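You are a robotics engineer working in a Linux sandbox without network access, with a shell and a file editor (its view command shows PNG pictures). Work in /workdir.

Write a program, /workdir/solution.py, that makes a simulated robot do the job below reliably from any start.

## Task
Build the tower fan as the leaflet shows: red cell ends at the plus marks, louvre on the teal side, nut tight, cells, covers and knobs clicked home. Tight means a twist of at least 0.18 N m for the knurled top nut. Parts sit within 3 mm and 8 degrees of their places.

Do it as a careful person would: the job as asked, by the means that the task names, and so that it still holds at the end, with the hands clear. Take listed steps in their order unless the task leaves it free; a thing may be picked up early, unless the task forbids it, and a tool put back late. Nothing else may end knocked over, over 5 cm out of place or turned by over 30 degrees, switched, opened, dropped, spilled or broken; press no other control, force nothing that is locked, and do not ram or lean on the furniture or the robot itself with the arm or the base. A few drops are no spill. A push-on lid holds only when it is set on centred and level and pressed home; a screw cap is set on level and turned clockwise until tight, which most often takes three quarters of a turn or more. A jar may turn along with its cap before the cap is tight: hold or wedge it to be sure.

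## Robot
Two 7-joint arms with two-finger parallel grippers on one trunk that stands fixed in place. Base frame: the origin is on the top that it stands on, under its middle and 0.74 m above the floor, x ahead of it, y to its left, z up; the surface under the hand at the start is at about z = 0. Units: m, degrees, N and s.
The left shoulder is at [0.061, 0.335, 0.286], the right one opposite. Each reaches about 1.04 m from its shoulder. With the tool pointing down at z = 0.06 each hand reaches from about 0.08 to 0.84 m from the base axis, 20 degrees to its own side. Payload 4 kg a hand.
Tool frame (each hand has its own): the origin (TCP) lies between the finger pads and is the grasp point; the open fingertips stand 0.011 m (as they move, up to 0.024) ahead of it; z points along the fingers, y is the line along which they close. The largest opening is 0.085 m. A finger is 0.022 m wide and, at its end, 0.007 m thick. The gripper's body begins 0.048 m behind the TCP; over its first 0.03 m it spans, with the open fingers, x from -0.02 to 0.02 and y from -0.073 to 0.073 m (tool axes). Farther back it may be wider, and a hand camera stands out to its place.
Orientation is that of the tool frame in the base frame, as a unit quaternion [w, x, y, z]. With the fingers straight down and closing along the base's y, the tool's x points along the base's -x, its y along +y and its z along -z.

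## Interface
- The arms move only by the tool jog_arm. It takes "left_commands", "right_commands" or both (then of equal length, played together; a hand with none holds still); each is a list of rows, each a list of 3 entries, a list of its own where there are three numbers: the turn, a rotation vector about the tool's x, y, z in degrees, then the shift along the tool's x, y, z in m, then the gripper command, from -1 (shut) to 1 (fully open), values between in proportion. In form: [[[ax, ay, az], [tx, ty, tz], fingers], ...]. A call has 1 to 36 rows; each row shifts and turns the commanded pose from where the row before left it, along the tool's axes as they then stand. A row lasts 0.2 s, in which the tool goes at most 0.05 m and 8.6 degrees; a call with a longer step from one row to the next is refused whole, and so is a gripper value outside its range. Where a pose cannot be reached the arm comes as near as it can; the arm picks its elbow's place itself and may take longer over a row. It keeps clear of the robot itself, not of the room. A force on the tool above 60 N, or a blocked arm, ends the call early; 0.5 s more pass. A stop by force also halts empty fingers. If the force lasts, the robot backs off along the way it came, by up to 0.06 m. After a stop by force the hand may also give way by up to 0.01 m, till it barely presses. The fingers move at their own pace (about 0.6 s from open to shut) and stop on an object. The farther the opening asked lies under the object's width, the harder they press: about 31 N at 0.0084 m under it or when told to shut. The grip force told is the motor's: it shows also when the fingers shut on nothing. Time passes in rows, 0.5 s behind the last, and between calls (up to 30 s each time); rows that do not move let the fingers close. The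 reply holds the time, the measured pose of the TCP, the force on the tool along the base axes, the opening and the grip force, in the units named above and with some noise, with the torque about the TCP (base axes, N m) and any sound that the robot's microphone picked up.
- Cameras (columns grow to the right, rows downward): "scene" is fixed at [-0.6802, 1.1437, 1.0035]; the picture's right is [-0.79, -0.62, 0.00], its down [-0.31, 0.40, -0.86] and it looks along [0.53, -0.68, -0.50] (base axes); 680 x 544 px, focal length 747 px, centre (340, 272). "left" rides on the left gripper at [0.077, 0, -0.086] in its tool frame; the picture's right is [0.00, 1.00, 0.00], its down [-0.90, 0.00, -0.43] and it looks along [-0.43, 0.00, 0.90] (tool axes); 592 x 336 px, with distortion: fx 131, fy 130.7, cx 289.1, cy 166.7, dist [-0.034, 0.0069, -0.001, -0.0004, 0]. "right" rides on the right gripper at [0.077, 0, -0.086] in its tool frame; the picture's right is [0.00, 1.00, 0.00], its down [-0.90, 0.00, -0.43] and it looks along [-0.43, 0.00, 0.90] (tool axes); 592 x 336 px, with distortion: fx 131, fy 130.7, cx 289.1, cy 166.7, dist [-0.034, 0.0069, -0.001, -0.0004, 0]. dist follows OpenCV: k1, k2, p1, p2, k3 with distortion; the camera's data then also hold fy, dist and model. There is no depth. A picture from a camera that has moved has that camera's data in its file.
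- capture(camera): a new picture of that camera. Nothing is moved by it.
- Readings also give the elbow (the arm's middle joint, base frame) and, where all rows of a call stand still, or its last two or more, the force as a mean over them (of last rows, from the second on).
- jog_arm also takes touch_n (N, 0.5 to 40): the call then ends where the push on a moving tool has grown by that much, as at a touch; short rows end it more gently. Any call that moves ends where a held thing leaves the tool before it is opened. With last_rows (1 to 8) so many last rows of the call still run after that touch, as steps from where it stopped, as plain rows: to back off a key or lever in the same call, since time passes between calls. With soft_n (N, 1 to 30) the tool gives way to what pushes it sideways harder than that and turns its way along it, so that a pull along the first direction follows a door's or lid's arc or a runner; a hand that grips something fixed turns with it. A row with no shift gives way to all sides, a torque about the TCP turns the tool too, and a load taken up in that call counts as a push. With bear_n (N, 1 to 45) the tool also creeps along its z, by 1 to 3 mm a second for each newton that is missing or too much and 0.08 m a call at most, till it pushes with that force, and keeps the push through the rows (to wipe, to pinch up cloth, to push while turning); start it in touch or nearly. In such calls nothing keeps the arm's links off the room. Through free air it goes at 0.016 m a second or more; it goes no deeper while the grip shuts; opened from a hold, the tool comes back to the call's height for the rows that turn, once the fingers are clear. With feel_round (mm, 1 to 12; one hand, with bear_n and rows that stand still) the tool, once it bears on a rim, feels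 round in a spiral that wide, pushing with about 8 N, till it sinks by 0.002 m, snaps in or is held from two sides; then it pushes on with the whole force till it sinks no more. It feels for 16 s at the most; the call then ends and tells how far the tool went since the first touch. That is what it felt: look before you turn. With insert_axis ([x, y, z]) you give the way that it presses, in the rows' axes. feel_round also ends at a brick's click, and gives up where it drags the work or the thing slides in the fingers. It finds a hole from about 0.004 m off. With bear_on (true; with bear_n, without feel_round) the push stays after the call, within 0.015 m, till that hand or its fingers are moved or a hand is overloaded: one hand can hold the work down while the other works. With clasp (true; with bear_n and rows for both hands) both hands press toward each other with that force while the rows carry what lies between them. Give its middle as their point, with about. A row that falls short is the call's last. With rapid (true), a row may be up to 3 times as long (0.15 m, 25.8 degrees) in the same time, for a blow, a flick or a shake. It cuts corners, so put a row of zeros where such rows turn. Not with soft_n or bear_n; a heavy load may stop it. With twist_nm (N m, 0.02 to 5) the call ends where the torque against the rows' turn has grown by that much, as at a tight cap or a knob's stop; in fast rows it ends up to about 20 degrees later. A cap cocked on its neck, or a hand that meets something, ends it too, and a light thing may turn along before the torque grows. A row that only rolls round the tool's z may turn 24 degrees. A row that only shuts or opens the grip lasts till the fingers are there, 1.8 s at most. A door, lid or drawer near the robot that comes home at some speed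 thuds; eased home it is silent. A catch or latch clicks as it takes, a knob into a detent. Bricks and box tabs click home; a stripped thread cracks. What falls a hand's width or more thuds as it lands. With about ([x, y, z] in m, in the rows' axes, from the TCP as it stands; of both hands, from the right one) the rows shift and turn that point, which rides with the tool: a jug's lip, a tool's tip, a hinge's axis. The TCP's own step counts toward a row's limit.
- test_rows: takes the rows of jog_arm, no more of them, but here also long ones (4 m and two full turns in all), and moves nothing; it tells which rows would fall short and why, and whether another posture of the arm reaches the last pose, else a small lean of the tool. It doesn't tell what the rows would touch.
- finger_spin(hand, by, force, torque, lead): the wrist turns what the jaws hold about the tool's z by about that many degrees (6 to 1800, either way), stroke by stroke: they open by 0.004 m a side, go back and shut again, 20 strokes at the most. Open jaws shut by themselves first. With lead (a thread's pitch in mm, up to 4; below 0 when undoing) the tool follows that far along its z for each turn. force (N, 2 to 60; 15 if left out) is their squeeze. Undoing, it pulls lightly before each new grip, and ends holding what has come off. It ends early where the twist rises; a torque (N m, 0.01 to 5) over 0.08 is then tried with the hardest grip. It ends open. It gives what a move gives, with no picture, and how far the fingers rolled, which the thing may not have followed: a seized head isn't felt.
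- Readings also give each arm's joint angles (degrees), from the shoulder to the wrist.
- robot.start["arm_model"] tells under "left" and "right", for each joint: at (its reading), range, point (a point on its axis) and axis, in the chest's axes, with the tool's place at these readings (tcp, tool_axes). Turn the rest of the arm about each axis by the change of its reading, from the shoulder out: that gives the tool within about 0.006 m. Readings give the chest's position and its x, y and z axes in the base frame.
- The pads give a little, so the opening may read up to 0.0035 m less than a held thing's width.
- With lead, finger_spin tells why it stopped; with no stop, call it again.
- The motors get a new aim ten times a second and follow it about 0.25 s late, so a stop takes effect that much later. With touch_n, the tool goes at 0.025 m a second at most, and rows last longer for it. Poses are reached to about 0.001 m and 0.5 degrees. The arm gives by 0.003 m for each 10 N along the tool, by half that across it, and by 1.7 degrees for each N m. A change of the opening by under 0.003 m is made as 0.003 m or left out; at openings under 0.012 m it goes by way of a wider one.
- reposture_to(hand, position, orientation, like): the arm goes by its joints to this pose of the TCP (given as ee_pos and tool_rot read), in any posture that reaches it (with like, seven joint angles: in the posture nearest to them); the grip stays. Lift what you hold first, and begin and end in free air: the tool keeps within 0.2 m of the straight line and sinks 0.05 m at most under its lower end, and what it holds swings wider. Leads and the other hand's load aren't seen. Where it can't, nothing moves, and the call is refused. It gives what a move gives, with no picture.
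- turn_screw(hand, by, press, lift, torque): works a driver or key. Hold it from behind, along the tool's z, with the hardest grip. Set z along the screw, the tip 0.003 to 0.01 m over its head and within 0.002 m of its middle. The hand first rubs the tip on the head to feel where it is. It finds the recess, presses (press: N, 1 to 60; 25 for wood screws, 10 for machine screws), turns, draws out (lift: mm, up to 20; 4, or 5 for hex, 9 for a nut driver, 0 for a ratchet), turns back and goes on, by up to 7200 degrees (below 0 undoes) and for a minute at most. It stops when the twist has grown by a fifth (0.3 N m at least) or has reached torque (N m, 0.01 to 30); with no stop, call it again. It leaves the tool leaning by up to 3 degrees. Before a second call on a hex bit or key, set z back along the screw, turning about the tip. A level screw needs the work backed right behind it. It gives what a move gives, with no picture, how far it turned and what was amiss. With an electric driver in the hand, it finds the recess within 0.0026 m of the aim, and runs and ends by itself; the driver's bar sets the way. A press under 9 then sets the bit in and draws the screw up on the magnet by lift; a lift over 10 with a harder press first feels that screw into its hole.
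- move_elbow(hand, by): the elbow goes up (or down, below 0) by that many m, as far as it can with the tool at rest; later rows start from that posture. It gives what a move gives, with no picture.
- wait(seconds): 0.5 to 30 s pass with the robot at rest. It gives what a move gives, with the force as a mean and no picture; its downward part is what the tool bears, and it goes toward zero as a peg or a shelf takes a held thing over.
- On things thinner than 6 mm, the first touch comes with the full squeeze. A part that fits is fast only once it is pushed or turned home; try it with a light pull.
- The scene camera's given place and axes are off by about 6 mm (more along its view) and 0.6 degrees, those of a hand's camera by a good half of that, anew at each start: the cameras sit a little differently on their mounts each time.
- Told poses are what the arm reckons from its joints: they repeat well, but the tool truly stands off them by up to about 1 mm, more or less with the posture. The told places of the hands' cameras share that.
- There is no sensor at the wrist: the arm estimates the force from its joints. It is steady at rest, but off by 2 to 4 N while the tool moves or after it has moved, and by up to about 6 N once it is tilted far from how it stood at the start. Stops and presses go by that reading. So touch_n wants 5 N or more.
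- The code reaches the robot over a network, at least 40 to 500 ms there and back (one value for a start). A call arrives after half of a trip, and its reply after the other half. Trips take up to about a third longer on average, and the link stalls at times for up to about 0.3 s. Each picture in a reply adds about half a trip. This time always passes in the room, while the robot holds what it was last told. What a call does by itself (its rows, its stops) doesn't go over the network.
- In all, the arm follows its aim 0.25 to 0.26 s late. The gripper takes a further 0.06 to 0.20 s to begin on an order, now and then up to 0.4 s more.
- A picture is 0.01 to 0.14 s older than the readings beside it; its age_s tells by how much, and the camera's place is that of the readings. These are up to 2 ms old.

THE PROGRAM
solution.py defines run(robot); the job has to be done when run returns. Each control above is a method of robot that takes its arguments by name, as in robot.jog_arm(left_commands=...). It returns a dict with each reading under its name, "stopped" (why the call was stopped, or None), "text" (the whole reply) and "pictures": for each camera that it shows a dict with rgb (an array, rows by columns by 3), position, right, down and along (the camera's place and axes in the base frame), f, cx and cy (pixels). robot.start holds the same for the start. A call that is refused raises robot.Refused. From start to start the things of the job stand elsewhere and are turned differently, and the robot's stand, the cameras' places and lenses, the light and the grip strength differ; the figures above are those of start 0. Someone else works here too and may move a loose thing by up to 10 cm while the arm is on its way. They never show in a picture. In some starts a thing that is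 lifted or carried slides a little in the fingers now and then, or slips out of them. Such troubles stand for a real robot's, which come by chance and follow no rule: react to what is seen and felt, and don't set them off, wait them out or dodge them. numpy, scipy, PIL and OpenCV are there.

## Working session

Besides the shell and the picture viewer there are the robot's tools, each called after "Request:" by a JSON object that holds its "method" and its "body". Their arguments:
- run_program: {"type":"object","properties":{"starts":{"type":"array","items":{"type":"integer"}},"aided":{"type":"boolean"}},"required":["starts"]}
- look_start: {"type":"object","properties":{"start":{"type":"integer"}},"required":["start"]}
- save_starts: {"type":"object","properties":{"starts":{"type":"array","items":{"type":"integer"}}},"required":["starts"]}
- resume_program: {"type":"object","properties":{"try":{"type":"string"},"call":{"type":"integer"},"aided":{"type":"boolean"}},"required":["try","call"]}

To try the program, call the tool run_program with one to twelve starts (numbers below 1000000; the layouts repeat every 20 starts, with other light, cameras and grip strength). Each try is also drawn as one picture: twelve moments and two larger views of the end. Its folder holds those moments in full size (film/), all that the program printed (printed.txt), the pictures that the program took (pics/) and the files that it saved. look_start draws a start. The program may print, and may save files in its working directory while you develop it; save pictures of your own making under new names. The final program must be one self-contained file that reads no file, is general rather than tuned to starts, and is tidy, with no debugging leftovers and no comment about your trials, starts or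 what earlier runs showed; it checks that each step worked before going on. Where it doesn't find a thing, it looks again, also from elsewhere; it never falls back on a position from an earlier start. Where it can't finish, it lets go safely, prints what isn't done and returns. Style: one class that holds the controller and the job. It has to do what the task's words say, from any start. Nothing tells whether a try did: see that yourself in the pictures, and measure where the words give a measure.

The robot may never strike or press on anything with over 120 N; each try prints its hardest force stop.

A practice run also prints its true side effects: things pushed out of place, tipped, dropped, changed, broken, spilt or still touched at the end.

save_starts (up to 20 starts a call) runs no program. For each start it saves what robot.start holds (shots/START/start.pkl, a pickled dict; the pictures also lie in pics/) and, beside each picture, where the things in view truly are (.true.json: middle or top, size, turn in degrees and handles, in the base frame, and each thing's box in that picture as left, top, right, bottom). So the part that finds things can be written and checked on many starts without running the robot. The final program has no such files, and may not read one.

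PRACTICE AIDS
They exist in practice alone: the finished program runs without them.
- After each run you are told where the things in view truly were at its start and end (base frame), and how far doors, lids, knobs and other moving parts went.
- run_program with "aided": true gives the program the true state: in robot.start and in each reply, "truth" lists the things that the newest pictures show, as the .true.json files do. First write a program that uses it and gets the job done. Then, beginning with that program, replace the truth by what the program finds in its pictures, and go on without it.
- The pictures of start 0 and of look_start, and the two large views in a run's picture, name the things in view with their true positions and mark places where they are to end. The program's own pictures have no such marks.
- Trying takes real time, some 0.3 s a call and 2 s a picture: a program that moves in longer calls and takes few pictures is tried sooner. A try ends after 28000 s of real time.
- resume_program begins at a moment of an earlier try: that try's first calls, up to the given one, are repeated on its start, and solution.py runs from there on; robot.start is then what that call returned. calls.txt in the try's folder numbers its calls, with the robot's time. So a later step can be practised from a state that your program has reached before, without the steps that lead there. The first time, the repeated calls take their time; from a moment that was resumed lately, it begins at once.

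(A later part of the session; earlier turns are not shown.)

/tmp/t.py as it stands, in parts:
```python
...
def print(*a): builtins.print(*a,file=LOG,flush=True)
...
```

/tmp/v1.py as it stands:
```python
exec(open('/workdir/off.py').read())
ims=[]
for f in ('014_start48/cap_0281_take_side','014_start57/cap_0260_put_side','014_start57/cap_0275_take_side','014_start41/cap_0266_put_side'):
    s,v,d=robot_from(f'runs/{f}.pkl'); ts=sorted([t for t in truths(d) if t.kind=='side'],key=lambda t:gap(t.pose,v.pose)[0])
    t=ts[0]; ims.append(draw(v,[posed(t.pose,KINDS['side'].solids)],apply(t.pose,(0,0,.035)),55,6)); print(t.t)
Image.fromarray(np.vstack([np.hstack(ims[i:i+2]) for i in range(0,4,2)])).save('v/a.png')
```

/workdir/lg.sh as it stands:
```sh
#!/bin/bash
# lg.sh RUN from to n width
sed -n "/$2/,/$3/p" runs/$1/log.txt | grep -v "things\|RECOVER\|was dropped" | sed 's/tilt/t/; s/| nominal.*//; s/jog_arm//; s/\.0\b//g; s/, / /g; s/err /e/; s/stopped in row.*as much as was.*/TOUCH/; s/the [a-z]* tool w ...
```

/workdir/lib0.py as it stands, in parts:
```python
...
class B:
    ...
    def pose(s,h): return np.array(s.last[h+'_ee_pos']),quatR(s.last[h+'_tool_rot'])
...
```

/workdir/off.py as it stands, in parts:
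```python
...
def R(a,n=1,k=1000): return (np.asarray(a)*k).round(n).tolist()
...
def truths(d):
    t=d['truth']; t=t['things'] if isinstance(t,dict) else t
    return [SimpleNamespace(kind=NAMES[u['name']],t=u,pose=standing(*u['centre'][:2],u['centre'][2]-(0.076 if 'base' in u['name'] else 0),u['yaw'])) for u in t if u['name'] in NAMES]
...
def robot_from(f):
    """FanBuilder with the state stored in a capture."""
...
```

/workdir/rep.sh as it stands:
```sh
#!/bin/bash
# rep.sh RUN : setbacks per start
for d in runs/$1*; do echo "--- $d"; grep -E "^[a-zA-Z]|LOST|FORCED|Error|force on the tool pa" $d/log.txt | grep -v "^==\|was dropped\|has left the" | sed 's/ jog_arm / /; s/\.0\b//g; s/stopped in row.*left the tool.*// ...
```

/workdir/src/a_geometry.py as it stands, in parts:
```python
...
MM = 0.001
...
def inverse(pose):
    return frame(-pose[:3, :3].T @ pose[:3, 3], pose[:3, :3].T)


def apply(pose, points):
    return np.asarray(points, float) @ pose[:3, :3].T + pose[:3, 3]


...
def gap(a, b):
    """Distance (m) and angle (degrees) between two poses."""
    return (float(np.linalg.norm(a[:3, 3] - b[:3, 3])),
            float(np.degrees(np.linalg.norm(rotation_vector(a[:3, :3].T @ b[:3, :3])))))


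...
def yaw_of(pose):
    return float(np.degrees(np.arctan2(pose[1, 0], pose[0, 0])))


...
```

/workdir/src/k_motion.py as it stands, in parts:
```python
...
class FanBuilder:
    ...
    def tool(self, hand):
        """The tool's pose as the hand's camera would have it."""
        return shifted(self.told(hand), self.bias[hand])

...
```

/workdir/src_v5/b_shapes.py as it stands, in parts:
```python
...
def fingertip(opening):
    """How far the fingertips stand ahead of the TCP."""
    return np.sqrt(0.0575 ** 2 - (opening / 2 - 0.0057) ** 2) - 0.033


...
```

Request:
{"method": "run_program", "body": {"starts": [110,111,112,113,114,115,116,117,118,119], "aided": true}}

```text
start 110: the program ran to its end; ended at 2626 s after 1207 calls; force stops 0; side effects: tf roof is still touched; picture: runs/019_start110/film.png
truly, at the start (base frame, m): tower base middle [0.196, 0.023, 0.076], turned -28.0 degrees; ring motor middle [0.111, -0.216, 0.009], turned 176.0 degrees; top plate middle [0.214, -0.206, 0.011], turned 156.0 degrees; impeller drum middle [0.384, 0.079, 0.016], turned -66.0 degrees; impeller drum middle [0.148, 0.322, 0.016], turned -127.0 degrees; impeller drum middle [0.063, 0.225, 0.016], turned -145.0 degrees; grooved side middle [0.303, -0.307, 0.065], turned 117.0 degrees; grooved side middle [0.326, -0.351, 0.065], turned -63.0 degrees; slatted louvre middle [0.344, -0.433, 0.065], turned -63.0 degrees; intake mesh middle [0.387, -0.411, 0.065], turned -63.0 degrees; knurled top nut middle [0.051, -0.244, 0.01], turned -90.0 degrees; tower cell middle [-0.002, 0.177, 0.009], turned -63.0 degrees; cell cover middle [0.154, 0.231, 0.011], turned 111.0 degrees; fluted knob middle [0.159, -0.338, 0.007], turned -34.0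 degrees; tower cell middle [0.253, 0.175, 0.009], turned -95.0 degrees; cell cover middle [0.197, 0.407, 0.011], turned 166.0 degrees
truly, at the end (base frame, m): tower base middle [0.342, 0.506, 0.345], turned 30.0 degrees; top plate middle [0.357, 0.515, 0.403], turned -150.0 degrees; impeller drum middle [0.335, 0.502, 0.318], turned 40.0 degrees; impeller drum middle [0.343, 0.507, 0.349], turned -26.0 degrees; grooved side middle [0.317, 0.492, 0.351], turned -150.0 degrees; grooved side middle [0.364, 0.519, 0.334], turned 30.0 degrees; slatted louvre middle [0.352, 0.486, 0.342], turned 30.0 degrees; intake mesh middle [0.329, 0.526, 0.342], turned 30.0 degrees; knurled top nut middle [0.361, 0.517, 0.415], turned -68.0 degrees; cell cover middle [0.305, 0.539, 0.297], turned -150.0 degrees; fluted knob middle [0.381, 0.529, 0.405], turned -35.0 degrees; cell cover middle [0.351, 0.459, 0.296], turned -150.0 degrees; fluted knob middle [0.339, 0.504, 0.422], turned 137.0 degrees; carton of louvres middle [0.543, -0.375, 0.085], turned -89.0 degrees; carton of drums middle [0.543, 0.475, 0.055], turned -92.0 degrees; carton of covers middle [0.549, -0.565, 0.055], turned -88.0 degrees

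start 111: the program ran to its end; ended at 1314 s after 590 calls; force stops 0; side effects: none; picture: runs/019_start111/film.png
truly, at the start (base frame, m): tower base middle [0.215, -0.206, 0.076], turned -9.0 degrees; top plate middle [0.065, -0.214, 0.011], turned 141.0 degrees; impeller drum middle [0.334, -0.187, 0.016], turned -23.0 degrees; impeller drum middle [0.111, 0.052, 0.016], turned -122.0 degrees; impeller drum middle [0.36, 0.274, 0.016], turned 104.0 degrees; grooved side middle [0.321, -0.382, 0.065], turned 81.0 degrees; grooved side middle [0.313, -0.432, 0.065], turned -99.0 degrees; slatted louvre middle [0.279, -0.508, 0.065], turned -99.0 degrees; intake mesh middle [0.327, -0.516, 0.065], turned -99.0 degrees; knurled top nut middle [0.213, -0.424, 0.01], turned 67.0 degrees; tower cell middle [0.164, -0.069, 0.009], turned -152.0 degrees; cell cover middle [0.191, 0.296, 0.011], turned 23.0 degrees; fluted knob middle [0.089, -0.534, 0.007], turned -125.0 degrees; tower cell middle [0.314, 0.0, 0.009], turned 134.0 degrees; cell cover middle [0.182, 0.184, 0.011], turned -67.0 degrees; fluted knob middle [0.193, -0.654, 0.007], turned 51.0 degrees
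truly, at the end (base frame, m): tower base middle [0.216, -0.206, 0.076], turned -9.0 degrees; ring motor middle [0.216, -0.205, 0.023], turned 46.0 degrees; top plate middle [0.216, -0.206, 0.137], turned 171.0 degrees; impeller drum middle [0.216, -0.205, 0.08], turned -61.0 degrees; impeller drum middle [0.216, -0.205, 0.048], turned -70.0 degrees; impeller drum middle [0.216, -0.205, 0.112], turned 37.0 degrees; grooved side middle [0.244, -0.21, 0.073], turned -9.0 degrees; grooved side middle [0.187, -0.202, 0.073], turned 171.0 degrees; slatted louvre middle [0.212, -0.228, 0.073], turned -9.0 degrees; knurled top nut middle [0.216, -0.206, 0.15], turned 60.0 degrees; cell cover middle [0.223, -0.16, 0.025], turned 171.0 degrees; fluted knob middle [0.19, -0.202, 0.147], turned -71.0 degrees; cell cover middle [0.209, -0.251, 0.025], turned -9.0 degrees; fluted knob middle [0.241, -0.21, 0.147], turned 73.0 degrees; carton of louvres middle [0.543, -0.475, 0.085], turned -89.0 degrees; slotted block middle [0.309, -0.456, 0.012], turned -99.0 degrees

start 112: the program ran to its end; ended at 2597 s after 1249 calls; force stops 0; side effects: tf roof is still touched; picture: runs/019_start112/film.png
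truly, at the start (base frame, m): tower base middle [0.251, 0.043, 0.076], turned 118.0 degrees; ring motor middle [0.145, 0.233, 0.009], turned 1.0 degrees; top plate middle [0.14, -0.189, 0.011], turned -96.0 degrees; impeller drum middle [0.185, 0.311, 0.016], turned 175.0 degrees; impeller drum middle [0.331, 0.51, 0.016], turned -145.0 degrees; impeller drum middle [0.029, 0.167, 0.016], turned -178.0 degrees; grooved side middle [0.314, -0.14, 0.065], turned 92.0 degrees; grooved side middle [0.316, -0.19, 0.065], turned -88.0 degrees; slatted louvre middle [0.297, -0.272, 0.065], turned -88.0 degrees; intake mesh middle [0.345, -0.27, 0.065], turned -88.0 degrees; knurled top nut middle [0.207, -0.237, 0.01], turned 22.0 degrees; tower cell middle [0.185, 0.16, 0.009], turned -27.0 degrees; cell cover middle [0.152, 0.432, 0.011], turned -156.0 degrees; fluted knob middle [0.1, -0.269, 0.007], turned -152.0 degrees; tower cell middle [0.298, 0.241, 0.009], turned -91.0 degrees; cell cover middle [0.335, 0.338, 0.011], turned -126.0 degrees
truly, at the end (base frame, m): tower base middle [0.333, 0.499, 0.326], turned -151.0 degrees; top plate middle [0.313, 0.49, 0.383], turned -151.0 degrees; impeller drum middle [0.342, 0.502, 0.299], turned -39.0 degrees; impeller drum middle [0.331, 0.498, 0.329], turned -83.0 degrees; impeller drum middle [0.321, 0.493, 0.359], turned -114.0 degrees; grooved side middle [0.311, 0.486, 0.313], turned -151.0 degrees; grooved side middle [0.358, 0.513, 0.333], turned 29.0 degrees; intake mesh middle [0.345, 0.479, 0.323], turned 30.0 degrees; knurled top nut middle [0.309, 0.488, 0.395], turned 88.0 degrees; cell cover middle [0.328, 0.547, 0.276], turned -151.0 degrees; fluted knob middle [0.33, 0.5, 0.403], turned 177.0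 degrees; cell cover middle [0.372, 0.466, 0.279], turned -151.0 degrees; fluted knob middle [0.289, 0.477, 0.383], turned -45.0 degrees; carton of covers middle [0.549, -0.465, 0.055], turned -88.0 degrees; carton of drums middle [0.543, 0.575, 0.055], turned -92.0 degrees; carton of ring motors middle [0.549, 0.385, 0.07], turned -91.0 degrees

start 113: the program ran to its end; ended at 1242 s after 590 calls; force stops 0; side effects: none; picture: runs/019_start113/film.png
truly, at the start (base frame, m): tower base middle [0.25, -0.214, 0.076], turned 101.0 degrees; ring motor middle [0.182, -0.333, 0.009], turned 170.0 degrees; top plate middle [0.389, -0.289, 0.011], turned -170.0 degrees; impeller drum middle [0.403, -0.206, 0.016], turned -9.0 degrees; impeller drum middle [0.393, -0.131, 0.016], turned 162.0 degrees; impeller drum middle [0.311, 0.024, 0.016], turned 107.0 degrees; grooved side middle [0.328, -0.402, 0.065], turned 91.0 degrees; grooved side middle [0.329, -0.452, 0.065], turned -89.0 degrees; slatted louvre middle [0.309, -0.533, 0.065], turned -89.0 degrees; intake mesh middle [0.357, -0.533, 0.065], turned -89.0 degrees; knurled top nut middle [0.188, -0.507, 0.01], turned 144.0 degrees; tower cell middle [0.091, -0.063, 0.009], turned -150.0 degrees; cell cover middle [0.194, 0.036, 0.011], turned -30.0 degrees; fluted knob middle [0.118, -0.553, 0.007], turned -61.0 degrees; tower cell middle [0.312, -0.088, 0.009], turned 73.0 degrees; cell cover middle [0.342, 0.14, 0.011], turned 13.0 degrees
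truly, at the end (base frame, m): tower base middle [0.252, -0.203, 0.076], turned 97.0 degrees; top plate middle [0.252, -0.204, 0.137], turned -83.0 degrees; grooved side middle [0.256, -0.233, 0.073], turned -83.0 degrees; grooved side middle [0.248, -0.175, 0.073], turned 97.0 degrees; slatted louvre middle [0.274, -0.201, 0.073], turned -83.0 degrees; intake mesh middle [0.23, -0.207, 0.073], turned 97.0 degrees; knurled top nut middle [0.252, -0.204, 0.15], turned 139.0 degrees; cell cover middle [0.298, -0.198, 0.025], turned 97.0 degrees; fluted knob middle [0.249, -0.178, 0.147], turned 100.0 degrees; cell cover middle [0.207, -0.209, 0.025], turned -83.0 degrees; fluted knob middle [0.255, -0.23, 0.147], turned 176.0 degrees; slotted block middle [0.329, -0.477, 0.012], turned -89.0 degrees; carton of louvres middle [0.593, -0.525, 0.085], turned -89.0 degrees; carton of trim rings middle [0.599, 0.555, 0.055], turned -88.0 degrees

start 114: the program ran to its end; ended at 1266 s after 588 calls; force stops 0; side effects: none; picture: runs/019_start114/film.png
truly, at the start (base frame, m): tower base middle [0.212, -0.212, 0.076], turned 175.0 degrees; ring motor middle [0.023, 0.23, 0.009], turned 164.0 degrees; top plate middle [0.21, -0.563, 0.011], turned 27.0 degrees; impeller drum middle [0.092, 0.038, 0.016], turned 31.0 degrees; impeller drum middle [0.346, 0.093, 0.016], turned -172.0 degrees; grooved side middle [0.205, -0.328, 0.065], turned 75.0 degrees; grooved side middle [0.192, -0.376, 0.065], turned -105.0 degrees; slatted louvre middle [0.151, -0.449, 0.065], turned -105.0 degrees; intake mesh middle [0.197, -0.461, 0.065], turned -105.0 degrees; knurled top nut middle [-0.046, -0.318, 0.01], turned -15.0 degrees; tower cell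 middle [-0.038, 0.093, 0.009], turned -96.0 degrees; cell cover middle [0.197, 0.025, 0.011], turned -171.0 degrees; fluted knob middle [-0.097, -0.448, 0.007], turned 11.0 degrees; tower cell middle [0.214, -0.057, 0.009], turned -167.0 degrees; cell cover middle [0.177, 0.2, 0.011], turned 159.0 degrees; fluted knob middle [0.074, -0.49, 0.007], turned 77.0 degrees
truly, at the end (base frame, m): tower base middle [0.212, -0.212, 0.076], turned 175.0 degrees; top plate middle [0.213, -0.211, 0.137], turned -6.0 degrees; impeller drum middle [0.213, -0.212, 0.112], turned 70.0 degrees; impeller drum middle [0.213, -0.211, 0.048], turned 77.0 degrees; impeller drum middle [0.213, -0.211, 0.08], turned -42.0 degrees; grooved side middle [0.241, -0.215, 0.073], turned -5.0 degrees; grooved side middle [0.184, -0.209, 0.073], turned 175.0 degrees; intake mesh middle [0.21, -0.235, 0.073], turned -5.0 degrees; knurled top nut middle [0.212, -0.212, 0.15], turned 100.0 degrees; cell cover middle [0.208, -0.257, 0.025], turned 175.0 degrees; fluted knob middle [0.239, -0.214, 0.147], turned 126.0 degrees; cell cover middle [0.217, -0.166, 0.025], turned -5.0 degrees; fluted knob middle [0.187, -0.209, 0.147], turned 117.0 degrees; carton of louvres middle [0.493, -0.425, 0.085], turned -89.0 degrees; carton of drums middle [0.493, 0.425, 0.055], turned -92.0 degrees; carton of covers middle [0.499, -0.615, 0.055], turned -88.0 degrees

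start 115: the program ran to its end; ended at 2959 s after 1231 calls; force stops 0; side effects: tf roof is still touched; picture: runs/019_start115/film.png
truly, at the start (base frame, m): tower base middle [0.202, -0.027, 0.076], turned -96.0 degrees; ring motor middle [0.261, 0.423, 0.009], turned -168.0 degrees; top plate middle [0.059, -0.452, 0.011], turned 85.0 degrees; impeller drum middle [0.066, 0.14, 0.016], turned -33.0 degrees; impeller drum middle [0.42, 0.093, 0.016], turned 82.0 degrees; impeller drum middle [0.342, 0.344, 0.016], turned 164.0 degrees; grooved side middle [0.312, -0.171, 0.065], turned 120.0 degrees; grooved side middle [0.337, -0.215, 0.065], turned -60.0 degrees; slatted louvre middle [0.358, -0.296, 0.065], turned -60.0 degrees; intake mesh middle [0.4, -0.272, 0.065], turned -60.0 degrees; knurled top nut middle [0.234, -0.214, 0.01], turned -102.0 degrees; tower cell middle [0.332, 0.11, 0.009], turned 8.0 degrees; cell cover middle [0.224, 0.199, 0.011], turned -19.0 degrees; fluted knob middle [0.259, -0.388, 0.007], turned 55.0 degrees; tower cell middle [0.311, 0.177, 0.009], turned -79.0 degrees; cell cover middle [0.196, 0.328, 0.011], turned -107.0 degrees
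truly, at the end (base frame, m): tower base middle [0.31, 0.49, 0.332], turned 28.0 degrees; top plate middle [0.293, 0.481, 0.39], turned 29.0 degrees; impeller drum middle [0.299, 0.484, 0.366], turned 57.0 degrees; impeller drum middle [0.308, 0.489, 0.336], turned -144.0 degrees; impeller drum middle [0.318, 0.494, 0.306], turned -136.0 degrees; grooved side middle [0.287, 0.478, 0.32], turned -152.0 degrees; grooved side middle [0.335, 0.503, 0.339], turned 28.0 degrees; slatted louvre middle [0.322, 0.471, 0.329], turned -152.0 degrees; intake mesh middle [0.3, 0.51, 0.329], turned 28.0 degrees; knurled top nut middle [0.289, 0.478, 0.402], turned -11.0 degrees; cell cover middle [0.346, 0.458, 0.284], turned 28.0 degrees; fluted knob middle [0.311, 0.49, 0.409], turned -71.0 degrees; cell cover middle [0.303, 0.539, 0.284], turned -152.0 degrees; fluted knob middle [0.174, -0.347, 0.007], turned 79.0 degrees; carton of drums middle [0.593, 0.525, 0.055], turned -92.0 degrees; carton of covers middle [0.599, -0.515, 0.055], turned -88.0 degrees

start 116: the program ran to its end; ended at 1542 s after 683 calls; force stops 0; side effects: none; picture: runs/019_start116/film.png
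truly, at the start (base frame, m): tower base middle [0.19, -0.076, 0.076], turned 86.0 degrees; ring motor middle [0.342, 0.161, 0.009], turned -9.0 degrees; top plate middle [0.347, -0.214, 0.011], turned 72.0 degrees; impeller drum middle [0.19, 0.056, 0.016], turned 38.0 degrees; impeller drum middle [0.367, 0.066, 0.016], turned -89.0 degrees; impeller drum middle [0.085, 0.147, 0.016], turned 177.0 degrees; grooved side middle [0.383, -0.336, 0.065], turned 68.0 degrees; grooved side middle [0.364, -0.382, 0.065], turned -112.0 degrees; slatted louvre middle [0.313, -0.449, 0.065], turned -112.0 degrees; intake mesh middle [0.358, -0.467, 0.065], turned -112.0 degrees; knurled top nut middle [-0.031, -0.326, 0.01], turned -33.0 degrees; tower cell middle [0.198, 0.131, 0.009], turned -15.0 degrees; cell cover middle [0.201, 0.209, 0.011], turned 121.0 degrees; fluted knob middle [0.137, -0.33, 0.007], turned -130.0 degrees; tower cell middle [0.315, -0.019, 0.009], turned 103.0 degrees; cell cover middle [0.37, 0.291, 0.011], turned -97.0 degrees
truly, at the end (base frame, m): tower base middle [0.191, -0.076, 0.076], turned 85.0 degrees; top plate middle [0.192, -0.076, 0.137], turned 86.0 degrees; grooved side middle [0.194, -0.048, 0.073], turned 85.0 degrees; grooved side middle [0.189, -0.106, 0.073], turned -95.0 degrees; slatted louvre middle [0.214, -0.079, 0.073], turned -94.0 degrees; intake mesh middle [0.169, -0.075, 0.073], turned -94.0 degrees; knurled top nut middle [0.191, -0.076, 0.15], turned 26.0 degrees; cell cover middle [0.237, -0.08, 0.025], turned -95.0 degrees; fluted knob middle [0.19, -0.102, 0.147], turned 121.0 degrees; cell cover middle [0.146, -0.073, 0.025], turned 85.0 degrees; fluted knob middle [0.194, -0.05, 0.147], turned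 24.0 degrees; slotted block middle [0.354, -0.405, 0.012], turned -113.0 degrees; carton of louvres middle [0.593, -0.425, 0.085], turned -89.0 degrees; carton of drums middle [0.593, 0.425, 0.055], turned -92.0 degrees

start 117: the program ran to its end; ended at 1558 s after 741 calls; force stops 0; side effects: none; picture: runs/019_start117/film.png
truly, at the start (base frame, m): tower base middle [0.378, -0.202, 0.076], turned -17.0 degrees; ring motor middle [0.264, -0.091, 0.009], turned 166.0 degrees; top plate middle [0.382, -0.52, 0.011], turned 32.0 degrees; impeller drum middle [0.219, 0.168, 0.016], turned 43.0 degrees; impeller drum middle [0.351, 0.019, 0.016], turned -164.0 degrees; impeller drum middle [0.129, -0.024, 0.016], turned -151.0 degrees; grooved side middle [0.275, -0.428, 0.065], turned 85.0 degrees; grooved side middle [0.27, -0.478, 0.065], turned -95.0 degrees; slatted louvre middle [0.242, -0.556, 0.065], turned -95.0 degrees; intake mesh middle [0.289, -0.561, 0.065], turned -95.0 degrees; knurled top nut middle [0.132, -0.469, 0.01], turned -17.0 degrees; tower cell middle [0.203, -0.217, 0.009], turned -42.0 degrees; cell cover middle [0.122, 0.128, 0.011], turned -72.0 degrees; fluted knob middle [0.077, -0.449, 0.007], turned -66.0 degrees; tower cell middle [0.206, 0.002, 0.009], turned -60.0 degrees; cell cover middle [0.282, 0.092, 0.011], turned 91.0 degrees
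truly, at the end (base frame, m): tower base middle [0.375, -0.203, 0.076], turned -20.0 degrees; top plate middle [0.375, -0.202, 0.137], turned 161.0 degrees; grooved side middle [0.348, -0.193, 0.073], turned 160.0 degrees; grooved side middle [0.402, -0.213, 0.073], turned -20.0 degrees; slatted louvre middle [0.368, -0.224, 0.073], turned -20.0 degrees; intake mesh middle [0.382, -0.182, 0.073], turned -20.0 degrees; knurled top nut middle [0.375, -0.203, 0.15], turned -51.0 degrees; cell cover middle [0.391, -0.159, 0.025], turned 160.0 degrees; fluted knob middle [0.35, -0.194, 0.147], turned -8.0 degrees; cell cover middle [0.36, -0.246, 0.025], turned -20.0 degrees; fluted knob middle [0.399, -0.211, 0.147], turned -7.0 degrees; slotted block middle [0.268, -0.502, 0.012], turned -95.0 degrees; carton of louvres middle [0.593, -0.525, 0.085], turned -89.0 degrees; carton of trim rings middle [0.599, 0.555, 0.055], turned -88.0 degrees

start 118: the program ran to its end; ended at 1372 s after 582 calls; force stops 0; side effects: none; picture: runs/019_start118/film.png
truly, at the start (base frame, m): tower base middle [0.205, -0.132, 0.076], turned 73.0 degrees; ring motor middle [0.347, 0.386, 0.009], turned -77.0 degrees; top plate middle [0.373, -0.151, 0.011], turned -40.0 degrees; impeller drum middle [0.434, 0.135, 0.016], turned 135.0 degrees; impeller drum middle [0.246, 0.262, 0.016], turned -176.0 degrees; impeller drum middle [0.393, 0.041, 0.016], turned -81.0 degrees; grooved side middle [0.418, -0.302, 0.065], turned 87.0 degrees; grooved side middle [0.415, -0.352, 0.065], turned -93.0 degrees; slatted louvre middle [0.389, -0.432, 0.065], turned -93.0 degrees; intake mesh middle [0.437, -0.435, 0.065], turned -93.0 degrees; knurled top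 nut middle [0.286, -0.309, 0.01], turned 67.0 degrees; tower cell middle [0.173, 0.173, 0.009], turned 12.0 degrees; cell cover middle [0.14, 0.268, 0.011], turned -75.0 degrees; fluted knob middle [0.149, -0.334, 0.007], turned 31.0 degrees; tower cell middle [0.304, 0.105, 0.009], turned -82.0 degrees; cell cover middle [0.354, 0.205, 0.011], turned -120.0 degrees
truly, at the end (base frame, m): tower base middle [0.205, -0.131, 0.076], turned 73.0 degrees; top plate middle [0.205, -0.132, 0.137], turned -107.0 degrees; grooved side middle [0.213, -0.104, 0.073], turned 73.0 degrees; grooved side middle [0.197, -0.159, 0.073], turned -106.0 degrees; slatted louvre middle [0.227, -0.138, 0.073], turned -106.0 degrees; knurled top nut middle [0.205, -0.131, 0.15], turned 25.0 degrees; cell cover middle [0.161, -0.118, 0.025], turned 74.0 degrees; fluted knob middle [0.213, -0.107, 0.147], turned -106.0 degrees; cell cover middle [0.249, -0.144, 0.025], turned 74.0 degrees; fluted knob middle [0.198, -0.157, 0.147], turned 59.0 degrees; carton of louvres middle [0.593, -0.425, 0.085], turned -89.0 degrees; slotted block middle [0.414, -0.377, 0.012], turned -93.0 degrees; carton of drums middle [0.593, 0.425, 0.055], turned -92.0 degrees

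start 119: the program ran to its end; ended at 3200 s after 1500 calls; force stops 0; side effects: tf roof is still touched; picture: runs/019_start119/film.png
truly, at the start (base frame, m): tower base middle [0.25, -0.161, 0.076], turned -1.0 degrees; ring motor middle [0.385, -0.048, 0.009], turned 99.0 degrees; top plate middle [0.226, -0.314, 0.011], turned 94.0 degrees; impeller drum middle [0.347, 0.17, 0.016], turned -169.0 degrees; impeller drum middle [0.418, 0.135, 0.016], turned 54.0 degrees; impeller drum middle [0.382, 0.25, 0.016], turned 9.0 degrees; grooved side middle [0.385, -0.353, 0.065], turned 102.0 degrees; grooved side middle [0.396, -0.402, 0.065], turned -78.0 degrees; slatted louvre middle [0.392, -0.486, 0.065], turned -78.0 degrees; intake mesh middle [0.439, -0.476, 0.065], turned -78.0 degrees; knurled top nut middle [0.174, -0.44, 0.01], turned 60.0 degrees; tower cell middle [0.113, -0.005, 0.009], turned 21.0 degrees; cell cover middle [0.148, 0.143, 0.011], turned -7.0 degrees; tower cell middle [0.314, 0.026, 0.009], turned 23.0 degrees; cell cover middle [0.231, 0.159, 0.011], turned -108.0 degrees; fluted knob middle [0.319, -0.495, 0.007], turned -76.0 degrees
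truly, at the end (base frame, m): tower base middle [0.341, 0.509, 0.346], turned 30.0 degrees; top plate middle [0.356, 0.515, 0.405], turned -150.0 degrees; impeller drum middle [0.335, 0.505, 0.319], turned -165.0 degrees; impeller drum middle [0.343, 0.509, 0.35], turned -21.0 degrees; grooved side middle [0.317, 0.494, 0.351], turned -150.0 degrees; grooved side middle [0.364, 0.522, 0.335], turned 30.0 degrees; slatted louvre middle [0.352, 0.488, 0.342], turned 30.0 degrees; knurled top nut middle [0.36, 0.518, 0.417], turned 79.0 degrees; cell cover middle [0.351, 0.462, 0.296], turned 30.0 degrees; fluted knob middle [0.338, 0.504, 0.423], turned 30.0 degrees; cell cover middle [0.305, 0.542, 0.298], turned -149.0 degrees; fluted knob middle [0.38, 0.529, 0.407], turned -1.0 degrees; slotted block middle [0.401, -0.426, 0.012], turned -78.0 degrees; carton of louvres middle [0.593, -0.425, 0.085], turned -89.0 degrees; carton of drums middle [0.593, 0.425, 0.055], turned -92.0 degrees
```

```bash
cd /workdir && ./rep.sh 019 100 | cut -c1-130 | head -70; ./lg.sh 019_start110 "== first knob" "zzz" 36 170
```

```text
--- runs/019_start110
second knob: the knob does not go home
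11 second knob: the base is not where it was
Not done: second knob
END 1207 2626.1
--- runs/019_start111
END 590 1313.9
--- runs/019_start112
second knob: the knob does not go home
11 second knob: the base is not where it was
Not done: second knob
END 1249 2597.2
--- runs/019_start113
END 590 1241.8
--- runs/019_start114
END 588 1266.3
--- runs/019_start115
first knob: the knob is not between the fingers
first knob: the knob does not go home
10 first knob: the base is not where it was
Not done: first knob, second knob
END 1231 2958.5
--- runs/019_start116
END 683 1541.9
--- runs/019_start117
LOST 167 [247, 38, 133] after 9.8 s  heard: thud stopped in row 8 (left hand): the held thing left
LOST 538 [316, -254, 181] after 9.7 s  heard: thud stopped in row 9 (right hand): the held thing l
END 741 1557.9
--- runs/019_start118
END 582 1371.9
--- runs/019_start119
LOST 103 [259, -116, 196] after 14 s  
second knob: the base is not where it was
second knob: the knob is not in its place
second knob: the knob does not go home
9 second knob: the base is not where it was
Not done: second knob
END 1500 3199.7
== first knob call 493 clock 1118.8 cpu 49
  aim 500 knob [0.63] [0.69] moved [0.5 1.1 -0] e[1.2 0.2 0] yaw 0 t 0/0
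  grasp left pitch -24 / -24 [160 -338 7] w 16 32 cost 2.1
  hold 508 [0.75 0.79] 22 moved [-0.4 0.1 0] [-0.1 0.1 0] e[1.3 -0.3 0.2] yaw 0 t 0.3/0 
  tower 508 0.72 247 moved [1.7 -0.1 -1.1] e[1.6 0.4 0.2] yaw 0.2 t 0/0
  hold 511 [0.76 0.81] 22 moved [-0.3 0.2 0.1] [-0.1 0.1 0] e[1.7 -0.1 -0.3] yaw 0 t 0.2/0 
  tower 511 0.74 228 moved [-0.1 -0 0.1] e[1.4 0.4 0.2] yaw 0.2 t 0/0
  home 146.7
  # 513   [224.5 7.7 184.6] z 162.1 F [-2 0.6 0.2] Tz 0.15 w 0.0155 | 
  # 514  touch_n: 14 [224.5 7.5 171] z 148.5 F [-2.3 1.4 4.6] Tz 0.07 w 0.0155 | 
  hold 515 [0.58 0.61 0.61] 21 moved [-0.4 0 -0.3] [-0 0.1 0] e[1.4 0.1 0.8] yaw 0 t 0.2/0 
  tower 522 0.76 194 moved [-0 0 0.2] e[1.4 0.4 0.4] yaw 0.3 t 0/0
  # 525  touch_n: 34 [222.3 5.6 179.9] z None F [0.5 2.1 3.7] Tz 0.02 w 0 |  heard: snap TOUCH
  pressed knob 34 excess 0.2 clicked True
== second knob call 527 clock 1177 cpu 52
  aim 531 knob [0.57] [0.69] moved [0.8 3.6 -0] e[1.8 2.6 0] yaw 0 t 0/0
  grasp left pitch 24 / 24 [174 -442 7] w 16 32 cost 2.1
  hold 540 [0.72 0.74] 20 moved [1.8 0.2 1] [-0.1 0.1 -0] e[2 0 -1] yaw 0 t 0.2/1 
  tower 540 0.78 162 moved [0.3 -0 -0.1] e[1.7 0.3 0.3] yaw 0 t 0/0
  hold 543 [0.64 0.7] 21 moved [1.8 0.2 1.1] [-0.1 0.1 -0] e[2.1 0.6 -1.3] yaw 0 t 0.5/1 
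  tower 543 0.76 181 moved [0.1 -0.1 -0.2] e[1.8 0.2 0.2] yaw 0.5 t 0/0
  home 146.7
  # 545   [181.1 31.8 184.6] z 162 F [-0.2 2 0.6] Tz 0.18 w 0.0155 | 
  # 546  touch_n: 14 [180.9 31.6 170.1] z 147.5 F [-1.5 2.3 1] Tz 0.12 w 0.0155 | 
  hold 547 [0.41 0.49 0.62] 20 moved [-0.1 0.2 4.1] [-0.1 -4.2 -0] e[2.3 0 -3.9] yaw 0 t 4.1/1 
  tower 554 0.75 207 moved [-0.1 -0.1 0.2] e[1.7 0.1 0.4] yaw 0.3 t 0/0
  # 557  touch_n: 34 [170 35.8 180.8] z None F [-0.1 0.9 4.4] Tz 0.18 w 0 |  TOUCH
  pressed knob 34 excess 1.7 clicked False
  tower 561 0.75 203 moved [-0.2 0 -0.5] e[1.4 0.1 -0.1] yaw 0.1 t 0/0
  # 564  touch_n: 40 [170.5 36.4 181] z None F [0.5 3.1 4.7] Tz 0.01 w 0 |  TOUCH
  pressed knob 40 excess 2.2 clicked False
second knob: the knob does not go home
  INSPECT 644 knob [175 36 70] sup 0.69 ([174 36 149] e[-44.6 24.7 1.5] yaw 0 t 0.5/0)
  tower 649 0.08 306 moved [0 0 0] e[17.7 -2.6 -97.1] yaw 4.9 t 0/18
second knob: the base is not where it was
  tower 703 0.01 289 moved [0 0 0] e[-149.3 -482.6 -272.1] yaw -57.1 t 0/15
```

```bash
cd /workdir && sed -n '554,570p;640,652p' runs/019_start110/calls.txt | cut -c1-170; ls runs/019_start110/ | grep "cap_0[56]" | tr '\n' ' '; cat tr.py v1.py | head -40
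```

```text
554 1218.8 s jog_arm
555 1219.7 s jog_arm
556 1225.1 s jog_arm
557 1226.4 s jog_arm
558 1227.7 s jog_arm
559 1229.5 s jog_arm
560 1229.7 s capture
561 1230.8 s jog_arm
562 1231.7 s jog_arm
563 1237.4 s jog_arm
564 1238.6 s jog_arm
565 1239.7 s jog_arm
566 1241.2 s jog_arm
567 1242.3 s jog_arm
568 1254.1 s reposture_to
569 1255.0 s jog_arm
570 1255.2 s capture
640 1404.2 s jog_arm
641 1406.7 s jog_arm
642 1407.6 s jog_arm
643 1407.8 s capture
644 1423.6 s jog_arm
645 1425.1 s jog_arm
646 1426.2 s jog_arm
647 1427.9 s jog_arm
648 1428.0 s capture
649 1431.0 s jog_arm
650 1432.1 s jog_arm
651 1434.4 s jog_arm
652 1435.3 s jog_arm
cap_0500_take_knob.pkl cap_0508_put_knob.pkl cap_0511_put_knob.pkl cap_0515_put_knob.pkl cap_0522_press_knob.pkl cap_0531_take_knob.pkl cap_0540_put_knob.pkl cap_0543_put_knob.pkl cap_0547_put_knob.pkl cap_0554_press_knob.pkl cap_0561_press_knob.pkl cap_0571_survey.pkl cap_0574_survey.pkl cap_0577_survey.pkl cap_0580_survey.pkl cap_0583_survey.pkl cap_0587_survey.pkl cap_0590_survey.pkl cap_0594_survey.pkl cap_0597_survey.pkl cap_0600_survey.pkl cap_0603_survey.pkl cap_0606_survey.pkl cap_0610_survey.pkl cap_0614_survey.pkl cap_0619_close.pkl cap_0627_close.pkl cap_0631_close.pkl cap_0639_close.pkl cap_0644_close.pkl cap_0649_press_knob.pkl cap_0654_survey.pkl cap_0657_survey.pkl cap_0660_survey.pkl cap_0663_survey.pkl cap_0666_survey.pkl cap_0670_survey.pkl cap_0673_survey.pkl cap_0677_survey.pkl cap_0680_survey.pkl cap_0684_survey.pkl cap_0687_survey.pkl cap_0690_survey.pkl cap_0695_survey.pkl cap_0699_survey.pkl exec(open('/workdir/off.py').read())
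# tr.py RUN_start kind from to : true poses in the base's frame
run,kinds,a,b=sys.argv[1],sys.argv[2].split(','),int(sys.argv[3]),int(sys.argv[4]); B=None
for f in sorted(glob.glob(f'runs/{run}/cap*')):
    n=int(os.path.basename(f)[4:8]); 
    if not a<=n<=b: continue
    d=pickle.load(open(f,'rb')); T=truths(d); B=([t.pose for t in T if t.kind=='base']+[B])[0]
    if B is not None: print(os.path.basename(f)[4:-4],[(t.kind,R(apply(inverse(B),t.pose[:3,3]),0),round((t.t['yaw']-yaw_of(B)+180)%360-180),t.t['tilt']) for t in T if t.kind in kinds and gap(t.pose,B)[0]<float(os.environ.get('D',.2))])
exec(open('/workdir/off.py').read())
# v1.py size zoom files... : crops round the base/held part, with the model
size,zoom=int(sys.argv[1]),int(sys.argv[2]); ims=[]
for f in sys.argv[3:]:
    f,_,c=f.partition('@'); s,v,d=robot_from(glob.glob('runs/'+f+'*')[0])
    c=np.array(eval(c))*MM if c else apply(s.base.pose,[0,0,.02])
    ims.append(draw(v,[],c,size,zoom))
tile(ims,min(int(os.environ.get('C',4)),len(ims)),'v/a.png')
```

View /workdir/runs/019_start110/film.png

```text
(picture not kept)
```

```bash
cd /workdir && export OMP_NUM_THREADS=1; D=.17 python tr.py 019_start110 knob,nut 508 644 | cut -c1-150 | head -12; for s in 112 115 119; do grep -B14 -m1 "does not go home\|not in its place" runs/019_start$s/log.txt | grep -v tower | sed 's/| nominal.*//; s/jog_arm//' | cut -c1-150; done; grep -h "pressed knob" runs/01[689]*/log.txt | awk '{print $3,$5,$7}' | tr '\n' ';'
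```

```text
0508_put_knob [('nut', [0.0, 0.0, 150.0], -99, 0)]
0511_put_knob [('nut', [0.0, 0.0, 150.0], -99, 0), ('knob', [26.0, 1.0, 162.0], -64, 0)]
0515_put_knob [('nut', [0.0, 0.0, 150.0], -99, 0), ('knob', [26.0, 1.0, 148.0], -64, 0)]
0522_press_knob [('nut', [0.0, 0.0, 150.0], -99, 0), ('knob', [26.0, 1.0, 148.0], -64, 0)]
0531_take_knob [('nut', [0.0, 0.0, 150.0], -99, 0), ('knob', [26.0, 1.0, 147.0], -64, 0)]
0540_put_knob [('nut', [0.0, 0.0, 150.0], -99, 0), ('knob', [26.0, 1.0, 147.0], -64, 0)]
0543_put_knob [('nut', [0.0, 0.0, 150.0], -99, 0), ('knob', [26.0, 1.0, 147.0], -64, 0), ('knob', [-27.0, -1.0, 163.0], 109, 1)]
0547_put_knob [('nut', [0.0, 0.0, 150.0], -99, 0), ('knob', [26.0, 1.0, 147.0], -64, 0), ('knob', [-26.0, 0.0, 148.0], 109, 1)]
0554_press_knob [('nut', [0.0, 0.0, 150.0], -99, 0), ('knob', [26.0, 1.0, 147.0], -64, 0), ('knob', [-26.0, 0.0, 148.0], 109, 0)]
0561_press_knob [('nut', [0.0, 0.0, 150.0], -99, 0), ('knob', [26.0, 1.0, 147.0], -64, 0), ('knob', [-26.0, 0.0, 148.0], 108, 0)]
0571_survey [('nut', [0.0, 0.0, 150.0], -99, 0), ('knob', [26.0, 1.0, 147.0], -64, 0), ('knob', [-26.0, 0.0, 148.0], 108, 0)]
0574_survey [('nut', [0.0, 0.0, 150.0], -99, 0), ('knob', [26.0, 1.0, 147.0], -64, 0), ('knob', [-26.0, 0.0, 148.0], 108, 0)]
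  hold 543 [0.7, 0.72] 21 moved [-1.6, 0.2, -0.6] [-0.1, -0.0, 0.0] err [0.2, -0.7, -1.3] yaw 0 tilt 0.3/1 
  hold 546 [0.62, 0.67] 21 moved [-1.5, 0.3, -0.5] [-0.1, -0.1, 0.0] err [0.5, -0.0, -0.5] yaw 0 tilt 0.3/0 
  home 146.3
  # 548  {} [268.2, 13.3, 182.9] z 161.6 F [-0.2, 0.1, 1.8] Tz -0.24 w 0.0156 |  head pan, tilt: [8.4, 67.7]
  # 549  {'touch_n': 14} [267.8, 13.3, 169.2] z 148.0 F [0.5, 0.9, 5.8] Tz 0.16 w 0.0156 |  head pan, tilt: [8.4, 67.7]
  hold 550 [0.45, 0.51, 0.48] 20 moved [-1.9, 0.5, -0.9] [-0.1, -0.3, 0.0] err [-0.2, -0.9, -0.7] yaw 0 tilt 0.3/11 
  # 560  {'touch_n': 34} [267.9, 13.8, 181.0] z None F [-0.1, -0.6, 5.3] Tz -0.06 w 0.0 |  head pan, tilt: [8.4, 67.7] TOUCH
  pressed knob 34 excess 1.8 clicked False
  # 567  {'touch_n': 40} [267.9, 13.1, 180.7] z None F [-0.7, -1.1, 5.7] Tz 0.07 w 0.0 |  head pan, tilt: [8.4, 67.7] TOUCH
  pressed knob 40 excess 1.6 clicked False
second knob: the knob does not go home
  hold 604 [0.61, 0.64] 24 moved [-1.4, -0.1, -0.3] [0.0, -0.0, -0.0] err [0.9, -0.7, -0.8] yaw 0 tilt 0.2/2 
  hold 607 [0.64, 0.63] 24 moved [-1.2, -0.2, -0.4] [0.1, -0.0, -0.0] err [1.4, -0.6, -0.7] yaw 0 tilt 0.2/2 
  home 147.6
  # 609  {} [201.1, -45.4, 184.9] z 162.8 F [1.8, -0.6, -0.9] Tz -0.06 w 0.0156 | 
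  # 610  {'touch_n': 14} [200.7, -46.2, 170.3] z 148.2 F [0.3, -2.0, 0.1] Tz 0.01 w 0.0156 | 
  hold 611 [0.29, 0.58, 0.58] 10 moved [4.9, 0.0, 2.8] [-0.0, 2.4, 0.0] err [1.5, 3.8, -5.5] yaw 0 tilt 2.0/2 
  # 621  {'touch_n': 34} [199.7, -55.7, 180.9] z None F [1.6, 1.4, 4.7] Tz 0.09 w 0.0 |  TOUCH
  pressed knob 34 excess 0.3 clicked False
  # 628  {'touch_n': 40} [199.6, -55.5, 180.6] z None F [-0.3, 0.7, 4.6] Tz 0.16 w 0.0 |  TOUCH
  pressed knob 40 excess -0.0 clicked False
first knob: the knob does not go home
  # 688  {'touch_n': 14} [241.3, -160.9, 184.6] z 166.3 F [4.6, -1.7, -0.1] Tz -0.09 w 0.0157 |  TOUCH
  # 689  {'bear_n': 12, 'feel_round': 4} [233.0, -160.0, 175.0] z 157.3 F [4.4, -1.0, 0.4] Tz 0.01 w 0.0157 |  the right tool went since the first tou
  # 690  {'touch_n': 14} [232.7, -159.9, 174.9] z 157.2 F [2.7, -0.6, 1.1] Tz 0.0 w 0.0157 |  TOUCH
  hold 691 [0.59, 0.69, 0.69] 8 moved [2.8, -0.0, 1.4] [0.0, 0.4, -0.0] err [-3.7, 0.8, -5.4] yaw 0 tilt 1.5/26 
  # 701  {'touch_n': 34} [221.3, -164.4, 179.1] z None F [1.8, 0.1, 3.0] Tz 0.05 w 0.0 |  TOUCH
  pressed knob 34 excess -1.6 clicked False
second knob: the base is not where it was
  RECOVER 705
  things base(242,-164) rack(402,-427) MISSING []
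  # 760  {'touch_n': 34} [210.4, -165.5, 173.0] z None F [3.9, 0.5, 5.0] Tz 0.16 w 0.0 |  TOUCH
  pressed knob 34 excess -7.7 clicked False
second knob: the knob is not in its place
34 1.0 True;34 1.4 True;34 -0.5 True;34 -0.2 True;34 -0.7 True;34 -0.8 True;34 -0.3 True;34 -0.3 True;34 -0.1 True;34 0.5 True;34 1.2 False;40 0.1 True;34 -1.6 True;34 -1.0 True;34 -1.4 True;34 0.2 True;34 -0.9 True;34 -0.7 True;34 -0.6 True;34 -0.5 True;34 0.5 True;34 -1.2 True;34 1.5 False;40 1.8 False;34 -0.8 True;34 0.2 True;34 1.7 False;40 2.2 False;34 -1.4 True;34 -1.5 True;34 0.1 True;34 1.8 False;40 1.6 False;34 -0.6 True;34 0.1 False;40 -0.8 True;34 -0.2 True;34 -1.1 True;34 0.3 False;40 -0.0 False;34 -0.3 True;34 0.0 True;34 -0.5 True;34 -1.5 True;34 0.7 True;34 -0.7 True;34 -0.9 True;34 -1.6 False;34 -7.7 False;34 -1.7 False;40 -0.7 False;
```

```bash
cd /workdir && export OMP_NUM_THREADS=1; cat > k1.py <<'E'
exec(open('/workdir/off.py').read())
import re
for run in sorted(glob.glob('runs/01[689]*')):
    L=open(run+'/log.txt').read().split('\n')
    for i,l in enumerate(L):
        if l.startswith('  pressed knob'):
            m=re.match(r"  # (\d+) jog_arm .*?(\[.*?\]) z None F (\[.*?\])",L[i-1])
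            if not m: continue
            f=[f for f in sorted(glob.glob(run+'/cap*press_knob*')) if int(os.path.basename(f)[4:8])<int(m[1])][-1]
            s,v,d=robot_from(f); T=truths(d); B=[t.pose for t in T if t.kind=='base']
            if not B: continue
            P=s.tool(d['hand']); P[:3,3]=np.array(eval(m[2]))*MM+s.bias[d['hand']]; Q=inverse(B[0])@P
            tip=apply(Q,[[-.011,0,fingertip(0)],[.011,0,fingertip(0)]])
            K=min([t for t in T if t.kind=='knob'],key=lambda t:gap(t.pose,P)[0]); k=apply(inverse(B[0]),K.pose[:3,3])
            print(run[-12:].replace('_start',' '),l.split()[2],l.split()[-1][0],'tips',R(tip[0],0),R(tip[1],0),'pitch',round(np.degrees(np.arcsin(Q[2,0]))),'knob',R(k,0),K.t['tilt'],'yaw',round((K.t['yaw']-yaw_of(B[0]))%360))
E
python k1.py | sed 's/\.0//g; s/,//g'
```

```text
/016 61 34 T tips [26 0 154] [47 0 159] pitch 12 knob [53 252 7] 0 yaw 291
/016 61 34 T tips [-48 -0 160] [-27 -0 155] pitch -12 knob [-26 1 147] 0 yaw 9
/016 62 34 T tips [46 -2 157] [25 -2 153] pitch -12 knob [25 -0 148] 0 yaw 299
/016 62 34 T tips [-37 16 158] [-26 -3 153] pitch -12 knob [26 -0 147] 0 yaw 299
/016 64 34 T tips [45 11 158] [26 -0 153] pitch -13 knob [25 1 147] 0 yaw 11
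/016 64 34 T tips [-37 18 158] [-26 -1 153] pitch -12 knob [-27 1 148] 0 yaw 64
/016 66 34 T tips [45 -1 158] [24 -1 154] pitch -12 knob [26 0 148] 0 yaw 90
/016 66 34 T tips [-27 -1 153] [-38 -20 158] pitch 12 knob [26 -1 147] 0 yaw 90
/016 67 34 T tips [27 0 154] [38 -18 159] pitch 12 knob [-123 -452 7] 0 yaw 163
/016 67 34 T tips [-25 -1 154] [-44 -12 159] pitch 12 knob [-25 0 148] 0 yaw 210
/016 70 34 F tips [26 0 155] [45 -11 160] pitch 12 knob [26 -1 148] 0 yaw 297
/016 70 40 T tips [25 -0 154] [44 -11 159] pitch 12 knob [26 -1 148] 0 yaw 297
/016 70 34 T tips [-47 -1 157] [-26 -1 153] pitch -12 knob [26 -1 147] 0 yaw 297
/016 71 34 T tips [36 -18 158] [25 1 153] pitch -12 knob [-74 -345 7] 0 yaw 244
/016 71 34 T tips [-45 -9 158] [-26 1 153] pitch -12 knob [-25 0 148] 0 yaw 295
/016 76 34 T tips [48 -1 159] [26 -1 154] pitch -12 knob [26 -1 147] 0 yaw 38
/016 76 34 T tips [-46 1 158] [-25 1 153] pitch -12 knob [26 -1 147] 0 yaw 38
018 104 34 T tips [43 9 158] [24 -2 153] pitch -12 knob [25 -1 148] 0 yaw 6
018 104 34 T tips [-38 16 158] [-27 -3 153] pitch -12 knob [-27 -1 148] 0 yaw 67
018 105 34 T tips [48 -1 158] [27 -1 154] pitch -12 knob [-416 234 7] 0 yaw 29
018 105 34 T tips [-26 1 154] [-48 0 158] pitch 12 knob [-26 -0 148] 0 yaw 248
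018 106 34 T tips [47 -1 157] [25 -0 153] pitch -12 knob [27 -0 148] 0 yaw 89
018 106 34 F tips [-35 -18 160] [-25 1 156] pitch -12 knob [-26 0 148] 0 yaw 296
018 106 40 F tips [-35 -19 161] [-24 -0 156] pitch -13 knob [-26 0 148] 0 yaw 297
018 106 34 T tips [-26 -2 153] [-37 17 158] pitch 12 knob [-26 0 148] 0 yaw 298
019 110 34 T tips [27 1 154] [46 -9 159] pitch 12 knob [26 1 148] 0 yaw 296
019 110 34 F tips [-23 -1 155] [-44 -1 160] pitch 12 knob [-26 0 148] 0 yaw 109
019 110 40 F tips [-23 0 155] [-45 -0 160] pitch 13 knob [-26 0 148] 0 yaw 108
019 111 34 T tips [38 -18 157] [27 0 153] pitch -12 knob [25 -0 147] 0 yaw 82
019 111 34 T tips [-43 -11 157] [-24 -0 152] pitch -12 knob [-26 -0 148] 0 yaw 298
019 112 34 T tips [45 -0 158] [23 -0 154] pitch -12 knob [-204 281 7] 0 yaw 90
019 112 34 F tips [-28 -1 155] [-50 -1 160] pitch 12 knob [-25 -0 148] 0 yaw 323
019 112 40 F tips [-29 -0 155] [-50 -0 160] pitch 12 knob [-25 -0 148] 0 yaw 323
019 113 34 T tips [37 17 158] [26 -2 153] pitch -12 knob [25 -0 147] 0 yaw 3
019 113 34 F tips [-42 9 158] [-24 -2 154] pitch -12 knob [-27 0 148] 0 yaw 80
019 113 40 T tips [-43 9 157] [-24 -2 153] pitch -12 knob [-27 0 148] 0 yaw 79
019 114 34 T tips [44 8 158] [25 -2 153] pitch -12 knob [25 -1 148] 0 yaw 302
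019 114 34 T tips [-37 17 158] [-27 -2 153] pitch -12 knob [-27 -0 148] 0 yaw 311
019 115 34 F tips [45 2 159] [23 2 154] pitch -12 knob [26 1 148] 0 yaw 257
019 115 40 F tips [45 2 159] [24 2 154] pitch -13 knob [26 1 148] 0 yaw 258
019 116 34 T tips [28 -0 154] [46 -11 158] pitch 12 knob [-258 32 7] 0 yaw 145
019 116 34 T tips [-28 -2 154] [-39 16 159] pitch 12 knob [-26 -1 147] 0 yaw 36
019 117 34 T tips [27 1 153] [45 12 158] pitch 12 knob [-196 -333 7] 0 yaw 314
019 117 34 T tips [-46 2 157] [-24 2 153] pitch -12 knob [-27 -0 148] 0 yaw 12
019 118 34 T tips [46 -2 159] [24 -2 154] pitch -12 knob [25 -1 148] 0 yaw 181
019 118 34 T tips [-45 -1 158] [-24 -1 153] pitch -12 knob [25 -1 147] 0 yaw 181
019 119 34 T tips [26 1 153] [45 -10 158] pitch 12 knob [26 -1 147] 0 yaw 329
019 119 34 F tips [-36 2 157] [-14 0 152] pitch -12 knob [-19 8 147] 0 yaw 335
019 119 34 F tips [-47 0 151] [-25 0 147] pitch -12 knob [-19 8 147] 0 yaw 335
019 119 34 F tips [-35 1 157] [-14 -0 152] pitch -12 knob [-27 -1 148] 0 yaw 357
019 119 40 F tips [-39 -0 158] [-17 -1 153] pitch -12 knob [-27 -1 148] 0 yaw 357
```

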